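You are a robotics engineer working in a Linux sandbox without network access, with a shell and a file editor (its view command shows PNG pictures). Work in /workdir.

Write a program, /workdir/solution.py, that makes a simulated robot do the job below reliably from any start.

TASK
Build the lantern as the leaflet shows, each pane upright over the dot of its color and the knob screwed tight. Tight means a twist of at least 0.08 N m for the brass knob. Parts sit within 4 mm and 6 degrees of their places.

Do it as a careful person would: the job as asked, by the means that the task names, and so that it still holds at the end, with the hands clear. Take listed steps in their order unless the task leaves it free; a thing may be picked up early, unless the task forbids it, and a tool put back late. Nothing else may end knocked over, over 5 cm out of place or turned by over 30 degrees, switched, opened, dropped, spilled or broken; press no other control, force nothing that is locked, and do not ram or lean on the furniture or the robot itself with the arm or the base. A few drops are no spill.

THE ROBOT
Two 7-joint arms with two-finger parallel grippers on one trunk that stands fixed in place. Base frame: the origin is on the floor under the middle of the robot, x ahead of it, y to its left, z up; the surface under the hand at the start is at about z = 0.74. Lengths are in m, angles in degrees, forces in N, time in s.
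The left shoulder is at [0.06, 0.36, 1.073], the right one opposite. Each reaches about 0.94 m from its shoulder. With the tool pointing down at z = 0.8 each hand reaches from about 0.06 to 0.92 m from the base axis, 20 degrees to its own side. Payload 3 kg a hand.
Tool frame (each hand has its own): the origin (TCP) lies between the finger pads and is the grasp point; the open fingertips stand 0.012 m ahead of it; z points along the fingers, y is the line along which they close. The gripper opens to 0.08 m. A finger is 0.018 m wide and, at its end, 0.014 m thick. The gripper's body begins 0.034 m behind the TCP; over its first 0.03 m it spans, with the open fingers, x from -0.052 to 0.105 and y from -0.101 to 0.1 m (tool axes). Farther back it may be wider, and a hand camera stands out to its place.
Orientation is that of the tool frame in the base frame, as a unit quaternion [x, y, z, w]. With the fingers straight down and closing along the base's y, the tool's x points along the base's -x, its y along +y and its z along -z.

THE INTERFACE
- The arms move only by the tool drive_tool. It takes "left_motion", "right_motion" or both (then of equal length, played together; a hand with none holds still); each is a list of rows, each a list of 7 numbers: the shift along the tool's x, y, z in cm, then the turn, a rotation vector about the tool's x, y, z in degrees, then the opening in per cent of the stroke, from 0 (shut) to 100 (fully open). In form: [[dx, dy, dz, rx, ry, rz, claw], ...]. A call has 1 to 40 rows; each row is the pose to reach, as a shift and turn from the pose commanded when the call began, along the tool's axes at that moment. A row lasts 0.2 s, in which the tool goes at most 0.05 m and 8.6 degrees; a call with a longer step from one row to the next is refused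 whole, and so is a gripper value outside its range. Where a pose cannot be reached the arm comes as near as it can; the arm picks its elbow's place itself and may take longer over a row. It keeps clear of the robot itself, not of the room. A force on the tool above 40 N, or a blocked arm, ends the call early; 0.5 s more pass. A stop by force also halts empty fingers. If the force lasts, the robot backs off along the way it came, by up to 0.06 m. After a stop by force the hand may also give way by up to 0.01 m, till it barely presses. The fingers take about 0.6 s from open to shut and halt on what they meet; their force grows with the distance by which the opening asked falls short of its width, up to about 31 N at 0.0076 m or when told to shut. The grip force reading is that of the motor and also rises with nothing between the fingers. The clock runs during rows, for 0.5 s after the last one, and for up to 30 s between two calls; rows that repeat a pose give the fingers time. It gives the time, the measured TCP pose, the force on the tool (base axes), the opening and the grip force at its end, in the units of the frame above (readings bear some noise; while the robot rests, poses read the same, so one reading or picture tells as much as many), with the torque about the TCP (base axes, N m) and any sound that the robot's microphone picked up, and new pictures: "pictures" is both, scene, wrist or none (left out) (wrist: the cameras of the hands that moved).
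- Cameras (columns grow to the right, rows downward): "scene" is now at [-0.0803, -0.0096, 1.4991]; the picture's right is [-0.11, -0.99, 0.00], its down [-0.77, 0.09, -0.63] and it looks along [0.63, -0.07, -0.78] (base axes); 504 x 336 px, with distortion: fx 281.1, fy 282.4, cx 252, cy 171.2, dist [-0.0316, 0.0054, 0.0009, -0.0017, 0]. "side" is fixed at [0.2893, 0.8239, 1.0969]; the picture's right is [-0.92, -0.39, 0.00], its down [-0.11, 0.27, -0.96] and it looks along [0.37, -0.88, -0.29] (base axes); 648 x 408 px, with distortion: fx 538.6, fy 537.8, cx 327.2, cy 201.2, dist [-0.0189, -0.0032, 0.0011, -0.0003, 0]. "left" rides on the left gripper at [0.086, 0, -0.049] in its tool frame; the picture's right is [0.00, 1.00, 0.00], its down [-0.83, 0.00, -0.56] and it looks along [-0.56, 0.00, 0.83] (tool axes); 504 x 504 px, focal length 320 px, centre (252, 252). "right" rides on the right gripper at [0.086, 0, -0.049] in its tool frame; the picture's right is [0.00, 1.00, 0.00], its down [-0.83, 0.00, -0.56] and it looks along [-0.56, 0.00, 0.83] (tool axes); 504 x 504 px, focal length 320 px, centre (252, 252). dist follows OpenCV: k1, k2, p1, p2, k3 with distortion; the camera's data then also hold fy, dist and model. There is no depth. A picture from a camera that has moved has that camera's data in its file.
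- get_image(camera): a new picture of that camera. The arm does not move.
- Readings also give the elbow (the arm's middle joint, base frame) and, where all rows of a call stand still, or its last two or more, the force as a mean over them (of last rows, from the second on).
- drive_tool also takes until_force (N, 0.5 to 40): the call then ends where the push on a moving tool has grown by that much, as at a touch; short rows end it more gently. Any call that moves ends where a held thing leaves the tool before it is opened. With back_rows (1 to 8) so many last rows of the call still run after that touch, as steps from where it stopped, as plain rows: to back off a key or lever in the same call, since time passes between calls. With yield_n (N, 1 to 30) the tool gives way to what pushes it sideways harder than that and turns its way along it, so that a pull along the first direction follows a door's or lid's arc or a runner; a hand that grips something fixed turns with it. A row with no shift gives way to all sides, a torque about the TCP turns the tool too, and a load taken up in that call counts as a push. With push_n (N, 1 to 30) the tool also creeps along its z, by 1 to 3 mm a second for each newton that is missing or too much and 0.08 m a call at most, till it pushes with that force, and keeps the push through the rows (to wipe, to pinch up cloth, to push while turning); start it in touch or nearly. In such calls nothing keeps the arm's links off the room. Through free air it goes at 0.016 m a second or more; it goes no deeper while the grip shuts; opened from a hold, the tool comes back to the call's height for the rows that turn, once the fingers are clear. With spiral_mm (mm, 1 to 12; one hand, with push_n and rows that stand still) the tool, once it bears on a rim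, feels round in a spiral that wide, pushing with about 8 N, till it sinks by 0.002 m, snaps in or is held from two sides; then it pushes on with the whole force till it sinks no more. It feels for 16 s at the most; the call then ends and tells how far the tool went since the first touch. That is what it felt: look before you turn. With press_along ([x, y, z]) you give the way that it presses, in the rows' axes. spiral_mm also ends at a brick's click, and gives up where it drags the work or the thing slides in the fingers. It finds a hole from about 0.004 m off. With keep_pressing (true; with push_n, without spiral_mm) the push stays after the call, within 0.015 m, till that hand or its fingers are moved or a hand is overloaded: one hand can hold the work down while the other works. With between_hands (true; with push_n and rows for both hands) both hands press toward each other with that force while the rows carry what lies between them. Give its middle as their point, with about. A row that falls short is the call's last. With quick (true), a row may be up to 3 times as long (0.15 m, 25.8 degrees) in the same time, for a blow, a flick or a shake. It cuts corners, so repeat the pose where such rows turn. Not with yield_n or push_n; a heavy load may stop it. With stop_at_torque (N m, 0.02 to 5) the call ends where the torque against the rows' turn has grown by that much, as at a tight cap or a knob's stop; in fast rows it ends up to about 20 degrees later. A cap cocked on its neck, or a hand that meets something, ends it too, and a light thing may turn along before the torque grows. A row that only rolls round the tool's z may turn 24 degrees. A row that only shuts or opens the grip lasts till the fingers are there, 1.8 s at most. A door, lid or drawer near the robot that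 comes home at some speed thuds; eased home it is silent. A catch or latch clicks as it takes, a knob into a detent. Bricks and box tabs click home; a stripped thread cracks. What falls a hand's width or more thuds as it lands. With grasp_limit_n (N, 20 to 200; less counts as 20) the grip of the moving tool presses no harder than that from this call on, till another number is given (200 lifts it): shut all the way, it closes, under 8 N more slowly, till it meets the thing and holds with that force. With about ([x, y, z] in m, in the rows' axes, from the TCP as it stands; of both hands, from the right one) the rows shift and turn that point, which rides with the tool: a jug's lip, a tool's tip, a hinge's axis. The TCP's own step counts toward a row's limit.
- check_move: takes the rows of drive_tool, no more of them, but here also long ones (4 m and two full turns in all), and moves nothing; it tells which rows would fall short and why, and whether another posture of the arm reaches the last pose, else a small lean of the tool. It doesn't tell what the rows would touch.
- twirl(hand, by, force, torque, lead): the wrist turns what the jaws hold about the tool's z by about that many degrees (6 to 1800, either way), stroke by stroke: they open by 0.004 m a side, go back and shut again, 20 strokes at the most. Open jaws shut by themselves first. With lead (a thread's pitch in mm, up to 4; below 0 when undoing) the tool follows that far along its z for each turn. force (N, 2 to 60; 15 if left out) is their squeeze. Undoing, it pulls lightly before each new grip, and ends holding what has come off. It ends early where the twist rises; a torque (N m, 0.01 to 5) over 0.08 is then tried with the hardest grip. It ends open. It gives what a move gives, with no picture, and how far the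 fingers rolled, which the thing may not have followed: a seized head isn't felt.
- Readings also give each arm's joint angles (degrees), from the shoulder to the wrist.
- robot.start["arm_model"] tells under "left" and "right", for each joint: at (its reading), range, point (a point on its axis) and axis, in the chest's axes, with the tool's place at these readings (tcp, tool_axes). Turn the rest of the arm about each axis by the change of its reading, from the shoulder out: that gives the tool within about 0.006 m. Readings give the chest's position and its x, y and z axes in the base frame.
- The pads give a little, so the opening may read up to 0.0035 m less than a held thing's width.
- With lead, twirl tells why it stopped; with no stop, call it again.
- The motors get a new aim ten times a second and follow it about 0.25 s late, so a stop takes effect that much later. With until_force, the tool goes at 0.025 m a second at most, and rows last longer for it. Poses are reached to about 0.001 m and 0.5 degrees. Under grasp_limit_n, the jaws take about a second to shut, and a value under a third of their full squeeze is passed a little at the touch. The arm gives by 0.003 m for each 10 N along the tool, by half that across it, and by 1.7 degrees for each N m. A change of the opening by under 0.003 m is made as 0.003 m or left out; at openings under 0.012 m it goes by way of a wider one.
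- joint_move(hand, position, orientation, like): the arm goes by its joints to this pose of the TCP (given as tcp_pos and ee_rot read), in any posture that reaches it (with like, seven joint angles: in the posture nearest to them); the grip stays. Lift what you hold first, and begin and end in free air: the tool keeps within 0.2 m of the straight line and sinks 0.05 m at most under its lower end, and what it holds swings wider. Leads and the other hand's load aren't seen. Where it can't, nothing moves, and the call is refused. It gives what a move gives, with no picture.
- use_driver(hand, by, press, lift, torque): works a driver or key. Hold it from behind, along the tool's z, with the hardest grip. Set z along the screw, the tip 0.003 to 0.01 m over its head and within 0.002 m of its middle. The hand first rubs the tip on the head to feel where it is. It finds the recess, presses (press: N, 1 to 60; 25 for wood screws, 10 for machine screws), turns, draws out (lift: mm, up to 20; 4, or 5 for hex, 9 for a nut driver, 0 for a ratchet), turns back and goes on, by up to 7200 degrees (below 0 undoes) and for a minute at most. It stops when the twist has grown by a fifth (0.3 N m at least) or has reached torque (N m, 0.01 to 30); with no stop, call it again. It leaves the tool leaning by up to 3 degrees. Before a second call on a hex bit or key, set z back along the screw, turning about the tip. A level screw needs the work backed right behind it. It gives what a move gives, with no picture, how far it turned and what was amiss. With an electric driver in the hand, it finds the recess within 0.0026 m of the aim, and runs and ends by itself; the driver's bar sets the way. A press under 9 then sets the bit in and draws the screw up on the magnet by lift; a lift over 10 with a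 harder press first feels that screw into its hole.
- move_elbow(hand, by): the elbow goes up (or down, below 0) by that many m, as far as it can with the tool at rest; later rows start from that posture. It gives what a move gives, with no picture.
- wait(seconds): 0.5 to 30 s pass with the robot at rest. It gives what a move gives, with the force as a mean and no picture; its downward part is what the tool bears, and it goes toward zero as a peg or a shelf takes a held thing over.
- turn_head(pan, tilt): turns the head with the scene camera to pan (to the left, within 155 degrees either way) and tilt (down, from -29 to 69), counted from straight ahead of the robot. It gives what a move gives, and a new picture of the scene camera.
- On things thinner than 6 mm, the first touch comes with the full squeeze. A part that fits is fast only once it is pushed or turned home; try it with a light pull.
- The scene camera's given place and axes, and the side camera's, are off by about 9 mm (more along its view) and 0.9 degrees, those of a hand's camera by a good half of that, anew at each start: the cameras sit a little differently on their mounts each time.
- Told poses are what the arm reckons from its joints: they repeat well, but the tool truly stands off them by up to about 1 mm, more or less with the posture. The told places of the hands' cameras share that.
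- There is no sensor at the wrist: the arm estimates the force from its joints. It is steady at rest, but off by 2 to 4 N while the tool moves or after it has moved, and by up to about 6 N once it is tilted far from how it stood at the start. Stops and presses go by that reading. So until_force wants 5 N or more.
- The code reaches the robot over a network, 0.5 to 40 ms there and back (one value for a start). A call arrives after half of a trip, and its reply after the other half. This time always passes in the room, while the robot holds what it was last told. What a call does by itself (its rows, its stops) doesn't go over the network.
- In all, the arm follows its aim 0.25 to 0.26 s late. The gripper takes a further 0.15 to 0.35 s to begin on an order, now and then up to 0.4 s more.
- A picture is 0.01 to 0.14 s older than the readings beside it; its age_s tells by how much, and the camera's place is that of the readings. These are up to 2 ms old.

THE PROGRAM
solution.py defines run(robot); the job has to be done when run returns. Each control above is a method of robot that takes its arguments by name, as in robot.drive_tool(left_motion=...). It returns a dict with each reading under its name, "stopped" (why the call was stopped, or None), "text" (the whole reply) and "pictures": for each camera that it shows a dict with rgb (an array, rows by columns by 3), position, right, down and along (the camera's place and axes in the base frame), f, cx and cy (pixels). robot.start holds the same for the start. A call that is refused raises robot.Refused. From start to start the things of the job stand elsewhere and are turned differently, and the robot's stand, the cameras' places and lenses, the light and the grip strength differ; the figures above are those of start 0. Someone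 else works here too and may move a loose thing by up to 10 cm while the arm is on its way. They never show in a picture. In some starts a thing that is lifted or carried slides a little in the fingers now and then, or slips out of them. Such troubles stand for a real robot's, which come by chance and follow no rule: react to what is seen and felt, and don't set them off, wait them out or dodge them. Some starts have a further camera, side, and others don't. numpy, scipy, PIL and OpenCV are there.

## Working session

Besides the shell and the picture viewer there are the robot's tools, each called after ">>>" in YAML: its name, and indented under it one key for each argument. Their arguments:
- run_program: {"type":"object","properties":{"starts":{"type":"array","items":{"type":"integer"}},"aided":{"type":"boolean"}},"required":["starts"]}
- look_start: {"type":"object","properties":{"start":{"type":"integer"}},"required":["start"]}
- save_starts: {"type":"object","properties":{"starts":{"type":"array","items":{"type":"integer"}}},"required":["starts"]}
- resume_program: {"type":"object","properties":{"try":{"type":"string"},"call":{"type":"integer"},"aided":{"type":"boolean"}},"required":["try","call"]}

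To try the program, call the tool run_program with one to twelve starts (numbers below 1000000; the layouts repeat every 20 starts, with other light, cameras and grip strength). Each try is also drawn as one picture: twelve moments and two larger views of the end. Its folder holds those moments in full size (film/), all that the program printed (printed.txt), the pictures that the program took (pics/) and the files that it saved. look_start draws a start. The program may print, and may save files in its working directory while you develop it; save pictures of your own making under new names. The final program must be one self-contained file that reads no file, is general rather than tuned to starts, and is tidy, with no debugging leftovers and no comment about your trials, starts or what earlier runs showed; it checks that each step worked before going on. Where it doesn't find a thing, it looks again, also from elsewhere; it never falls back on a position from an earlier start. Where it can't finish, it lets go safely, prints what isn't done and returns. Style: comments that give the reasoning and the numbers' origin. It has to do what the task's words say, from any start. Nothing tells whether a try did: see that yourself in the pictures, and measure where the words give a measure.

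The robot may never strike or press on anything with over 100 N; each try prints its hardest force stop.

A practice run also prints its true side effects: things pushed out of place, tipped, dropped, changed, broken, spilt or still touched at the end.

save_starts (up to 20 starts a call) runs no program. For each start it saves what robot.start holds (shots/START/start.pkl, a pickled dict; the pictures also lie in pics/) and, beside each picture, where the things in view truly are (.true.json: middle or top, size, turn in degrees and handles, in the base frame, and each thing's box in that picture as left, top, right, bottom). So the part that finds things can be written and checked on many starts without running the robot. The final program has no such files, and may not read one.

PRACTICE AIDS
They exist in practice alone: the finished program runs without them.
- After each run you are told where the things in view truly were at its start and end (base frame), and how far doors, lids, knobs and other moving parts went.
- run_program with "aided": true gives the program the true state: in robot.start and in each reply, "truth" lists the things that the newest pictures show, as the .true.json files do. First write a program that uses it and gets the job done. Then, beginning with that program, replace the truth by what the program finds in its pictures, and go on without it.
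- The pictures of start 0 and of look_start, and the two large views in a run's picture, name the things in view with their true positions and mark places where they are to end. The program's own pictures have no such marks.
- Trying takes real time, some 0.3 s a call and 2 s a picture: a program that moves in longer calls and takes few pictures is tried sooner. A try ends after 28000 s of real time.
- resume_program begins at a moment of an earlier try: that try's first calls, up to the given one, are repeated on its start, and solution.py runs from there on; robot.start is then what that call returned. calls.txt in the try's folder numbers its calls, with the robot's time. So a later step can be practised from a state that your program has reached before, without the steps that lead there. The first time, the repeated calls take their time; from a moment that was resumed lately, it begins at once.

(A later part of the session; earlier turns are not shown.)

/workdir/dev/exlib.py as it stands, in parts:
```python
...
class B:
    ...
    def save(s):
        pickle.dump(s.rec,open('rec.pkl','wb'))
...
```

>>> run_program:
  starts: [100,101,102,103,104,105,106,107,108,109]

```text
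start 100: the program ran to its end; ended at 840 s after 499 calls; force stops 0; side effects: none; picture: runs/058_start100/film.png
truly, at the start (base frame, m): lantern base middle [0.643, 0.018, 0.752], turned -62.0 degrees; brass cup middle [0.412, -0.093, 0.75], turned 155.0 degrees; battery tea light middle [0.493, 0.027, 0.763], turned -83.0 degrees; grooved post middle [0.65, 0.375, 0.807], turned -108.0 degrees; grooved post middle [0.634, 0.327, 0.807], turned 162.0 degrees; grooved post middle [0.619, 0.28, 0.807], turned -108.0 degrees; grooved post middle [0.603, 0.232, 0.807], turned 162.0 degrees; red heart pane middle [0.625, -0.19, 0.794], turned -118.0 degrees; yellow star pane middle [0.554, -0.152, 0.794], turned -118.0 degrees; green fir pane middle [0.66, -0.209, 0.794], turned -118.0 degrees; blue flower pane middle [0.589, -0.171, 0.794], turned -118.0 degrees; top frame middle [0.442, 0.209, 0.749], turned 10.0 degrees; copper roof middle [0.521, -0.434, 0.771], turned 78.0 degrees; brass knob middle [0.453, -0.338, 0.755], turned -110.0 degrees; pane block middle [0.607, -0.181, 0.749], turned -118.0 degrees; post block middle [0.627, 0.304, 0.75], turned -108.0 degrees
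truly, at the end (base frame, m): lantern base middle [0.644, 0.019, 0.752], turned -62.0 degrees; brass cup middle [0.644, 0.019, 0.768], turned 153.0 degrees; battery tea light middle [0.644, 0.019, 0.785], turned -99.0 degrees; grooved post middle [0.625, -0.044, 0.809], turned 29.0 degrees; grooved post middle [0.662, 0.081, 0.809], turned -151.0 degrees; grooved post middle [0.706, 0.0, 0.809], turned 118.0 degrees; grooved post middle [0.581, 0.037, 0.809], turned -62.0 degrees; red heart pane middle [0.603, -0.004, 0.813], turned -61.0 degrees; yellow star pane middle [0.666, -0.021, 0.813], turned -151.0 degrees; green fir pane middle [0.684, 0.04, 0.813], turned -61.0 degrees; blue flower pane middle [0.622, 0.059, 0.813], turned -151.0 degrees; top frame middle [0.643, 0.019, 0.872], turned 29.0 degrees; copper roof middle [0.643, 0.019, 0.904], turned 119.0 degrees; brass knob middle [0.643, 0.019, 0.941], turned -81.0 degrees; post block middle [0.627, 0.304, 0.75], turned -108.0 degrees
The lantern is built, and its knob is tight.

start 101: the program ran to its end; ended at 845 s after 512 calls; force stops 0; side effects: none; picture: runs/058_start101/film.png
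truly, at the start (base frame, m): lantern base middle [0.633, 0.012, 0.752], turned -179.0 degrees; brass cup middle [0.467, 0.077, 0.75], turned 97.0 degrees; battery tea light middle [0.456, -0.269, 0.763], turned -160.0 degrees; grooved post middle [0.686, 0.297, 0.807], turned -81.0 degrees; grooved post middle [0.694, 0.248, 0.807], turned -171.0 degrees; grooved post middle [0.702, 0.198, 0.807], turned -81.0 degrees; grooved post middle [0.709, 0.149, 0.807], turned -171.0 degrees; red heart pane middle [0.572, -0.154, 0.794], turned -106.0 degrees; yellow star pane middle [0.495, -0.132, 0.794], turned -106.0 degrees; green fir pane middle [0.611, -0.165, 0.794], turned -106.0 degrees; blue flower pane middle [0.534, -0.143, 0.794], turned -106.0 degrees; top frame middle [0.544, 0.387, 0.749], turned -64.0 degrees; copper roof middle [0.563, -0.415, 0.771], turned 148.0 degrees; brass knob middle [0.74, -0.222, 0.755], turned 60.0 degrees; pane block middle [0.553, -0.148, 0.749], turned -106.0 degrees; post block middle [0.698, 0.223, 0.75], turned -81.0 degrees
truly, at the end (base frame, m): lantern base middle [0.632, 0.012, 0.752], turned -180.0 degrees; brass cup middle [0.632, 0.012, 0.768], turned 82.0 degrees; battery tea light middle [0.632, 0.013, 0.785], turned -145.0 degrees; grooved post middle [0.586, -0.034, 0.809], turned 0.0 degrees; grooved post middle [0.678, -0.034, 0.809], turned 90.0 degrees; grooved post middle [0.586, 0.058, 0.809], turned -90.0 degrees; grooved post middle [0.678, 0.058, 0.809], turned -180.0 degrees; red heart pane middle [0.631, 0.058, 0.813], turned 180.0 degrees; yellow star pane middle [0.586, 0.011, 0.813], turned -90.0 degrees; green fir pane middle [0.631, -0.034, 0.813], turned 180.0 degrees; blue flower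 pane middle [0.678, 0.011, 0.813], turned -90.0 degrees; top frame middle [0.632, 0.012, 0.872], turned -90.0 degrees; copper roof middle [0.631, 0.012, 0.904], turned -180.0 degrees; brass knob middle [0.631, 0.012, 0.941], turned 75.0 degrees
The lantern is built, and its knob is tight.

start 102: the program ran to its end; ended at 933 s after 535 calls; force stops 0; side effects: none; picture: runs/058_start102/film.png
truly, at the start (base frame, m): lantern base middle [0.457, -0.008, 0.752], turned 41.0 degrees; brass cup middle [0.292, 0.056, 0.75], turned -4.0 degrees; battery tea light middle [0.3, -0.025, 0.763], turned -176.0 degrees; grooved post middle [0.518, 0.341, 0.807], turned -91.0 degrees; grooved post middle [0.517, 0.291, 0.807], turned 179.0 degrees; grooved post middle [0.516, 0.241, 0.807], turned -91.0 degrees; grooved post middle [0.515, 0.191, 0.807], turned 179.0 degrees; red heart pane middle [0.508, -0.314, 0.794], turned -119.0 degrees; yellow star pane middle [0.438, -0.275, 0.794], turned -119.0 degrees; green fir pane middle [0.543, -0.333, 0.794], turned -119.0 degrees; blue flower pane middle [0.473, -0.295, 0.794], turned -119.0 degrees; top frame middle [0.354, 0.339, 0.749], turned -136.0 degrees; copper roof middle [0.415, -0.541, 0.771], turned 47.0 degrees; brass knob middle [0.303, -0.168, 0.755], turned -156.0 degrees; pane block middle [0.491, -0.304, 0.749], turned -119.0 degrees; leaflet middle [0.763, 0.066, 0.873], turned -85.0 degrees
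truly, at the end (base frame, m): lantern base middle [0.454, -0.006, 0.752], turned 41.0 degrees; brass cup middle [0.454, -0.006, 0.768], turned 8.0 degrees; battery tea light middle [0.455, -0.006, 0.785], turned 165.0 degrees; grooved post middle [0.459, 0.058, 0.809], turned -139.0 degrees; grooved post middle [0.519, -0.011, 0.809], turned 131.0 degrees; grooved post middle [0.389, -0.002, 0.809], turned -49.0 degrees; grooved post middle [0.45, -0.072, 0.809], turned 41.0 degrees; red heart pane middle [0.485, -0.041, 0.813], turned -139.0 degrees; yellow star pane middle [0.489, 0.024, 0.813], turned -49.0 degrees; green fir pane middle [0.425, 0.029, 0.813], turned -139.0 degrees; blue flower pane middle [0.419, -0.036, 0.813], turned -49.0 degrees; top frame middle [0.455, -0.007, 0.872], turned -139.0 degrees; copper roof middle [0.455, -0.007, 0.904], turned 132.0 degrees; brass knob middle [0.455, -0.007, 0.941], turned -140.0 degrees; pane block middle [0.491, -0.304, 0.749], turned -119.0 degrees; post block middle [0.517, 0.266, 0.75], turned -91.0 degrees
The lantern is built, and its knob is tight.

start 103: the program ran to its end; ended at 813 s after 496 calls; force stops 0; side effects: none; picture: runs/058_start103/film.png
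truly, at the start (base frame, m): lantern base middle [0.563, 0.065, 0.752], turned -27.0 degrees; brass cup middle [0.432, 0.263, 0.75], turned -53.0 degrees; battery tea light middle [0.419, 0.114, 0.763], turned -11.0 degrees; grooved post middle [0.623, 0.426, 0.807], turned -63.0 degrees; grooved post middle [0.646, 0.381, 0.807], turned -153.0 degrees; grooved post middle [0.669, 0.337, 0.807], turned -63.0 degrees; grooved post middle [0.692, 0.292, 0.807], turned -153.0 degrees; red heart pane middle [0.647, -0.117, 0.794], turned -101.0 degrees; yellow star pane middle [0.569, -0.103, 0.794], turned -101.0 degrees; green fir pane middle [0.687, -0.125, 0.794], turned -101.0 degrees; blue flower pane middle [0.608, -0.11, 0.794], turned -101.0 degrees; top frame middle [0.469, 0.448, 0.749], turned -15.0 degrees; copper roof middle [0.651, -0.338, 0.771], turned 60.0 degrees; brass knob middle [0.478, -0.377, 0.755], turned -165.0 degrees; pane block middle [0.628, -0.114, 0.749], turned -101.0 degrees; post block middle [0.658, 0.359, 0.75], turned -63.0 degrees
truly, at the end (base frame, m): lantern base middle [0.563, 0.063, 0.752], turned -29.0 degrees; brass cup middle [0.563, 0.063, 0.768], turned -68.0 degrees; battery tea light middle [0.563, 0.062, 0.785], turned -10.0 degrees; grooved post middle [0.5, 0.045, 0.809], turned -29.0 degrees; grooved post middle [0.581, 0.0, 0.809], turned 61.0 degrees; grooved post middle [0.545, 0.126, 0.809], turned -120.0 degrees; grooved post middle [0.626, 0.081, 0.809], turned 151.0 degrees; red heart pane middle [0.54, 0.023, 0.813], turned -30.0 degrees; yellow star pane middle [0.602, 0.04, 0.813], turned -120.0 degrees; green fir pane middle [0.585, 0.104, 0.813], turned -30.0 degrees; blue flower pane middle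 [0.522, 0.085, 0.813], turned -120.0 degrees; top frame middle [0.563, 0.063, 0.872], turned -119.0 degrees; copper roof middle [0.563, 0.063, 0.904], turned 61.0 degrees; brass knob middle [0.563, 0.063, 0.941], turned -135.0 degrees; post block middle [0.658, 0.359, 0.75], turned -63.0 degrees
The lantern is built, and its knob is tight.

start 104: the program ran to its end; ended at 900 s after 541 calls; force stops 0; side effects: none; picture: runs/058_start104/film.png
truly, at the start (base frame, m): lantern base middle [0.51, -0.012, 0.752], turned 136.0 degrees; brass cup middle [0.296, -0.043, 0.75], turned -25.0 degrees; battery tea light middle [0.3, 0.026, 0.763], turned 100.0 degrees; grooved post middle [0.561, 0.326, 0.807], turned -88.0 degrees; grooved post middle [0.563, 0.276, 0.807], turned -178.0 degrees; grooved post middle [0.565, 0.226, 0.807], turned -88.0 degrees; grooved post middle [0.567, 0.176, 0.807], turned -178.0 degrees; red heart pane middle [0.597, -0.251, 0.794], turned -91.0 degrees; yellow star pane middle [0.517, -0.249, 0.794], turned -91.0 degrees; green fir pane middle [0.637, -0.251, 0.794], turned -91.0 degrees; blue flower pane middle [0.557, -0.25, 0.794], turned -91.0 degrees; top frame middle [0.405, 0.36, 0.749], turned -105.0 degrees; copper roof middle [0.384, -0.272, 0.771], turned 44.0 degrees; brass knob middle [0.358, 0.078, 0.755], turned 179.0 degrees; post block middle [0.564, 0.251, 0.75], turned -88.0 degrees; pane block middle [0.577, -0.25, 0.749], turned -91.0 degrees
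truly, at the end (base frame, m): lantern base middle [0.511, -0.013, 0.752], turned 136.0 degrees; brass cup middle [0.511, -0.013, 0.768], turned -55.0 degrees; battery tea light middle [0.511, -0.013, 0.785], turned 114.0 degrees; grooved post middle [0.509, 0.052, 0.809], turned -134.0 degrees; grooved post middle [0.576, -0.011, 0.809], turned 136.0 degrees; grooved post middle [0.446, -0.014, 0.809], turned -44.0 degrees; grooved post middle [0.512, -0.078, 0.809], turned 46.0 degrees; red heart pane middle [0.542, 0.021, 0.813], turned -44.0 degrees; yellow star pane middle [0.477, 0.019, 0.813], turned -134.0 degrees; green fir pane middle [0.478, -0.046, 0.813], turned -44.0 degrees; blue flower pane middle [0.543, -0.045, 0.813], turned -134.0 degrees; top frame middle [0.511, -0.013, 0.872], turned -134.0 degrees; copper roof middle [0.51, -0.013, 0.904], turned 46.0 degrees; brass knob middle [0.51, -0.013, 0.941], turned 150.0 degrees; post block middle [0.564, 0.251, 0.75], turned -88.0 degrees; pane block middle [0.577, -0.25, 0.749], turned -92.0 degrees
The lantern is built, and its knob is tight.

start 105: the program ran to its end; ended at 847 s after 494 calls; force stops 0; side effects: none; picture: runs/058_start105/film.png
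truly, at the start (base frame, m): lantern base middle [0.655, -0.132, 0.752], turned -72.0 degrees; brass cup middle [0.641, 0.059, 0.75], turned 152.0 degrees; battery tea light middle [0.46, -0.028, 0.763], turned 149.0 degrees; grooved post middle [0.709, 0.335, 0.807], turned -93.0 degrees; grooved post middle [0.707, 0.285, 0.807], turned 177.0 degrees; grooved post middle [0.704, 0.235, 0.807], turned -93.0 degrees; grooved post middle [0.701, 0.185, 0.807], turned 177.0 degrees; red heart pane middle [0.678, -0.319, 0.794], turned -63.0 degrees; yellow star pane middle [0.607, -0.355, 0.794], turned -63.0 degrees; green fir pane middle [0.714, -0.301, 0.794], turned -63.0 degrees; blue flower pane middle [0.643, -0.337, 0.794], turned -63.0 degrees; top frame middle [0.44, 0.286, 0.749], turned -102.0 degrees; copper roof middle [0.457, -0.289, 0.771], turned -57.0 degrees; brass knob middle [0.478, -0.454, 0.755], turned 173.0 degrees; pane block middle [0.66, -0.328, 0.749], turned -63.0 degrees; post block middle [0.705, 0.26, 0.75], turned -93.0 degrees
truly, at the end (base frame, m): lantern base middle [0.652, -0.133, 0.752], turned -74.0 degrees; brass cup middle [0.653, -0.133, 0.768], turned 138.0 degrees; battery tea light middle [0.653, -0.132, 0.785], turned 120.0 degrees; grooved post middle [0.621, -0.19, 0.809], turned 16.0 degrees; grooved post middle [0.684, -0.076, 0.809], turned -164.0 degrees; grooved post middle [0.596, -0.102, 0.809], turned -74.0 degrees; grooved post middle [0.71, -0.165, 0.809], turned 106.0 degrees; red heart pane middle [0.608, -0.145, 0.813], turned -74.0 degrees; yellow star pane middle [0.665, -0.177, 0.813], turned -164.0 degrees; green fir pane middle [0.696, -0.12, 0.813], turned -74.0 degrees; blue flower pane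 middle [0.639, -0.089, 0.813], turned -164.0 degrees; top frame middle [0.652, -0.133, 0.872], turned -164.0 degrees; copper roof middle [0.652, -0.133, 0.904], turned 16.0 degrees; brass knob middle [0.652, -0.133, 0.941], turned -159.0 degrees
The lantern is built, and its knob is tight.

start 106: the program ran to its end; ended at 824 s after 504 calls; force stops 0; side effects: none; picture: runs/058_start106/film.png
truly, at the start (base frame, m): lantern base middle [0.545, 0.019, 0.752], turned -68.0 degrees; brass cup middle [0.401, 0.098, 0.75], turned -25.0 degrees; battery tea light middle [0.398, -0.05, 0.763], turned 51.0 degrees; grooved post middle [0.614, 0.365, 0.807], turned -92.0 degrees; grooved post middle [0.612, 0.315, 0.807], turned 178.0 degrees; grooved post middle [0.61, 0.265, 0.807], turned -92.0 degrees; grooved post middle [0.608, 0.215, 0.807], turned 178.0 degrees; red heart pane middle [0.624, -0.284, 0.794], turned -101.0 degrees; yellow star pane middle [0.545, -0.268, 0.794], turned -101.0 degrees; green fir pane middle [0.663, -0.291, 0.794], turned -101.0 degrees; blue flower pane middle [0.585, -0.276, 0.794], turned -101.0 degrees; top frame middle [0.458, 0.244, 0.749], turned 49.0 degrees; copper roof middle [0.407, -0.239, 0.771], turned -97.0 degrees; brass knob middle [0.59, -0.142, 0.755], turned -135.0 degrees; pane block middle [0.604, -0.28, 0.749], turned -101.0 degrees; post block middle [0.611, 0.29, 0.75], turned -92.0 degrees
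truly, at the end (base frame, m): lantern base middle [0.546, 0.019, 0.752], turned -68.0 degrees; brass cup middle [0.546, 0.019, 0.768], turned -49.0 degrees; battery tea light middle [0.546, 0.02, 0.785], turned 42.0 degrees; grooved post middle [0.52, -0.041, 0.809], turned 22.0 degrees; grooved post middle [0.605, -0.006, 0.809], turned 112.0 degrees; grooved post middle [0.486, 0.044, 0.809], turned -68.0 degrees; grooved post middle [0.571, 0.079, 0.809], turned -158.0 degrees; red heart pane middle [0.503, 0.003, 0.813], turned -69.0 degrees; yellow star pane middle [0.562, -0.023, 0.813], turned -158.0 degrees; green fir pane middle [0.588, 0.037, 0.813], turned -68.0 degrees; blue flower pane middle [0.528, 0.062, 0.813], turned -158.0 degrees; top frame middle [0.546, 0.019, 0.872], turned 22.0 degrees; copper roof middle [0.546, 0.019, 0.904], turned -69.0 degrees; brass knob middle [0.546, 0.019, 0.941], turned -144.0 degrees; post block middle [0.611, 0.29, 0.75], turned -93.0 degrees; pane block middle [0.604, -0.28, 0.749], turned -101.0 degrees
The lantern is built, and its knob is tight.

start 107: the program ran to its end; ended at 855 s after 514 calls; force stops 0; side effects: none; picture: runs/058_start107/film.png
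truly, at the start (base frame, m): lantern base middle [0.667, -0.109, 0.752], turned -5.0 degrees; brass cup middle [0.462, -0.082, 0.75], turned -144.0 degrees; battery tea light middle [0.434, -0.19, 0.763], turned -9.0 degrees; grooved post middle [0.764, 0.196, 0.807], turned -115.0 degrees; grooved post middle [0.744, 0.151, 0.807], turned 155.0 degrees; grooved post middle [0.723, 0.106, 0.807], turned -115.0 degrees; grooved post middle [0.702, 0.06, 0.807], turned 155.0 degrees; red heart pane middle [0.712, -0.38, 0.794], turned -87.0 degrees; yellow star pane middle [0.632, -0.383, 0.794], turned -87.0 degrees; green fir pane middle [0.752, -0.378, 0.794], turned -87.0 degrees; blue flower pane middle [0.672, -0.382, 0.794], turned -87.0 degrees; top frame middle [0.478, 0.212, 0.749], turned -93.0 degrees; copper roof middle [0.477, -0.534, 0.771], turned -35.0 degrees; brass knob middle [0.428, -0.367, 0.755], turned 11.0 degrees; post block middle [0.733, 0.128, 0.75], turned -115.0 degrees; pane block middle [0.692, -0.381, 0.749], turned -87.0 degrees
truly, at the end (base frame, m): lantern base middle [0.667, -0.109, 0.752], turned -5.0 degrees; brass cup middle [0.667, -0.109, 0.768], turned -178.0 degrees; battery tea light middle [0.667, -0.109, 0.785], turned 0.0 degrees; grooved post middle [0.625, -0.059, 0.809], turned -95.0 degrees; grooved post middle [0.617, -0.151, 0.809], turned -5.0 degrees; grooved post middle [0.717, -0.067, 0.809], turned 175.0 degrees; grooved post middle [0.709, -0.159, 0.809], turned 85.0 degrees; red heart pane middle [0.663, -0.155, 0.813], turned 175.0 degrees; yellow star pane middle [0.713, -0.114, 0.813], turned -95.0 degrees; green fir pane middle [0.671, -0.063, 0.813], turned 175.0 degrees; blue flower pane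 middle [0.621, -0.106, 0.813], turned -95.0 degrees; top frame middle [0.667, -0.109, 0.872], turned -95.0 degrees; copper roof middle [0.667, -0.109, 0.904], turned -4.0 degrees; brass knob middle [0.667, -0.109, 0.941], turned 37.0 degrees
The lantern is built, and its knob is tight.

start 108: the program ran to its end; ended at 893 s after 532 calls; force stops 0; side effects: none; picture: runs/058_start108/film.png
truly, at the start (base frame, m): lantern base middle [0.541, 0.1, 0.752], turned -30.0 degrees; brass cup middle [0.382, 0.178, 0.75], turned 78.0 degrees; battery tea light middle [0.347, 0.071, 0.763], turned 5.0 degrees; grooved post middle [0.616, 0.408, 0.807], turned -84.0 degrees; grooved post middle [0.621, 0.358, 0.807], turned -174.0 degrees; grooved post middle [0.626, 0.308, 0.807], turned -84.0 degrees; grooved post middle [0.631, 0.258, 0.807], turned -174.0 degrees; red heart pane middle [0.601, -0.224, 0.794], turned -88.0 degrees; yellow star pane middle [0.521, -0.227, 0.794], turned -88.0 degrees; green fir pane middle [0.641, -0.223, 0.794], turned -88.0 degrees; blue flower pane middle [0.561, -0.225, 0.794], turned -88.0 degrees; top frame middle [0.405, 0.325, 0.749], turned -45.0 degrees; copper roof middle [0.406, -0.334, 0.771], turned 21.0 degrees; brass knob middle [0.653, -0.089, 0.755], turned -96.0 degrees; leaflet middle [0.814, -0.06, 0.873], turned -91.0 degrees; pane block middle [0.581, -0.225, 0.749], turned -88.0 degrees
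truly, at the end (base frame, m): lantern base middle [0.54, 0.1, 0.752], turned -27.0 degrees; brass cup middle [0.54, 0.1, 0.768], turned 66.0 degrees; battery tea light middle [0.54, 0.101, 0.785], turned 7.0 degrees; grooved post middle [0.478, 0.08, 0.809], turned -28.0 degrees; grooved post middle [0.559, 0.038, 0.809], turned 63.0 degrees; grooved post middle [0.52, 0.162, 0.809], turned -118.0 degrees; grooved post middle [0.602, 0.119, 0.809], turned 152.0 degrees; red heart pane middle [0.519, 0.059, 0.813], turned -27.0 degrees; yellow star pane middle [0.581, 0.079, 0.813], turned -117.0 degrees; green fir pane middle [0.561, 0.14, 0.813], turned -27.0 degrees; blue flower pane middle [0.499, 0.122, 0.813], turned -118.0 degrees; top frame middle [0.54, 0.1, 0.872], turned -27.0 degrees; copper roof middle [0.54, 0.1, 0.904], turned 63.0 degrees; brass knob middle [0.54, 0.1, 0.941], turned -14.0 degrees; post block middle [0.624, 0.333, 0.75], turned -85.0 degrees; pane block middle [0.581, -0.225, 0.749], turned -88.0 degrees
The lantern is built, and its knob is tight.

start 109: the program ran to its end; ended at 833 s after 494 calls; force stops 0; side effects: none; picture: runs/058_start109/film.png
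truly, at the start (base frame, m): lantern base middle [0.541, 0.142, 0.752], turned -3.0 degrees; brass cup middle [0.501, 0.379, 0.75], turned 0.0 degrees; battery tea light middle [0.374, 0.06, 0.763], turned -100.0 degrees; grooved post middle [0.638, 0.469, 0.807], turned -81.0 degrees; grooved post middle [0.646, 0.42, 0.807], turned -171.0 degrees; grooved post middle [0.653, 0.37, 0.807], turned -81.0 degrees; grooved post middle [0.661, 0.321, 0.807], turned -171.0 degrees; red heart pane middle [0.6, -0.129, 0.794], turned -76.0 degrees; yellow star pane middle [0.523, -0.149, 0.794], turned -76.0 degrees; green fir pane middle [0.639, -0.119, 0.794], turned -76.0 degrees; blue flower pane middle [0.561, -0.139, 0.794], turned -76.0 degrees; top frame middle [0.373, 0.344, 0.749], turned 99.0 degrees; copper roof middle [0.343, -0.242, 0.771], turned -22.0 degrees; brass knob middle [0.453, 0.019, 0.755], turned -164.0 degrees; pane block middle [0.581, -0.134, 0.749], turned -76.0 degrees; post block middle [0.65, 0.395, 0.75], turned -81.0 degrees
truly, at the end (base frame, m): lantern base middle [0.54, 0.142, 0.752], turned -3.0 degrees; brass cup middle [0.54, 0.142, 0.768], turned -19.0 degrees; battery tea light middle [0.54, 0.143, 0.785], turned -116.0 degrees; grooved post middle [0.492, 0.098, 0.809], turned -3.0 degrees; grooved post middle [0.584, 0.094, 0.809], turned 87.0 degrees; grooved post middle [0.496, 0.19, 0.809], turned -93.0 degrees; grooved post middle [0.588, 0.186, 0.809], turned 177.0 degrees; red heart pane middle [0.538, 0.096, 0.813], turned -2.0 degrees; yellow star pane middle [0.586, 0.139, 0.813], turned -93.0 degrees; green fir pane middle [0.543, 0.188, 0.813], turned -3.0 degrees; blue flower pane middle [0.494, 0.145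, 0.813], turned -93.0 degrees; top frame middle [0.54, 0.142, 0.872], turned 87.0 degrees; copper roof middle [0.541, 0.142, 0.904], turned -2.0 degrees; brass knob middle [0.541, 0.142, 0.941], turned -137.0 degrees; post block middle [0.65, 0.395, 0.75], turned -81.0 degrees
The lantern is built, and its knob is tight.
```

```bash
cd /workdir; cmp solution.py runs/058_start100/solution.py && echo same; cp solution.py final_058.py.bak; ls runs/058_start100 runs/058_start100/film | head -40; ls runs/058_start100/pics | tail -4; tail -8 runs/058_start100/calls.txt | cut -c1-220; for s in 100 101 102 103 104 105 106 107 108 109; do echo $s $(grep -c twirl runs/058_start$s/calls.txt) $(ls runs/058_start$s/pics/*.png | wc -l); done
```

```text
same
runs/058_start100:
calls.txt
film
film.png
pics
printed.txt
solution.py

runs/058_start100/film:
00_0s.png
01_37s.png
02_62s.png
03_105s.png
04_148s.png
05_188s.png
06_265s.png
07_332s.png
08_456s.png
09_626s.png
10_723s.png
11_840s.png
535_right.json
535_right.png
550_right.json
550_right.png
492 785.3 s twirl
493 819.5 s twirl
494 832.1 s twirl
495 833.2 s drive_tool
496 834.5 s drive_tool
497 835.5 s wait
498 835.6 s get_image
499 840.1 s drive_tool
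100 4 107
101 4 108
102 4 113
103 4 108
104 4 117
105 4 105
106 4 109
107 4 109
108 4 112
109 4 107
```

View /workdir/runs/058_start102/film.png

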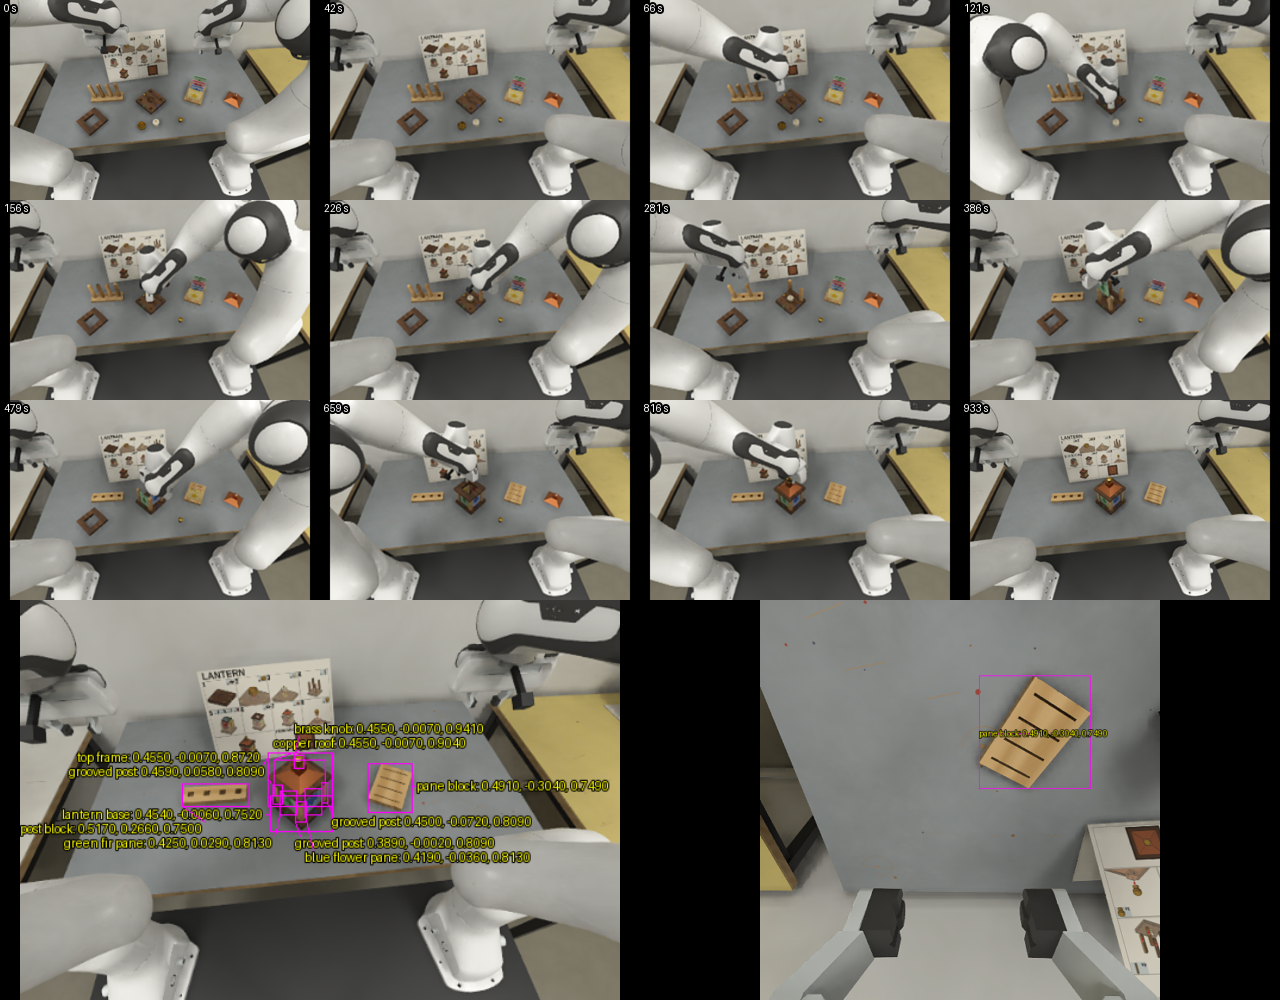

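```bash
cd /workdir; cat > /tmp/m.py <<'EOF'
import sys,glob,json,numpy as np
from PIL import Image,ImageDraw
run=sys.argv[1]; starts=sys.argv[2].split(','); 
out=[]
for s in starts:
    fs=[f for f in sorted(glob.glob(f'runs/{run}_start{s}/pics/*.png')) if 'left' in f or 'right' in f]
    # the last picture before the frame is fetched: the last one that still shows much pane colour
    pick=None
    for f in fs[-24:-9]:
        a=np.asarray(Image.open(f).convert('RGB')).astype(float)+8
        r,g,b=a[...,0],a[...,1],a[...,2]
        n=min(((g/r>1.3)&(g/b>1.25)).sum(),((b/r>1.5)&(b/g>1.2)).sum(),((r/g>2)&(g/b<1.25)).sum())
        if pick is None or n>pick[0]: pick=(n,f)
    im=Image.open(pick[1]).convert('RGB').resize((380,380)); ImageDraw.Draw(im).text((4,4),s,fill='yellow'); out.append(im)
W=5; M=Image.new('RGB',(380*W,380*((len(out)+W-1)//W)))
for i,im in enumerate(out): M.paste(im,(380*(i%W),380*(i//W)))
M.save('/tmp/a.png')
EOF
python /tmp/m.py 058 100,101,102,103,104,105,106,107,108,109
```

```text
(no output)
```

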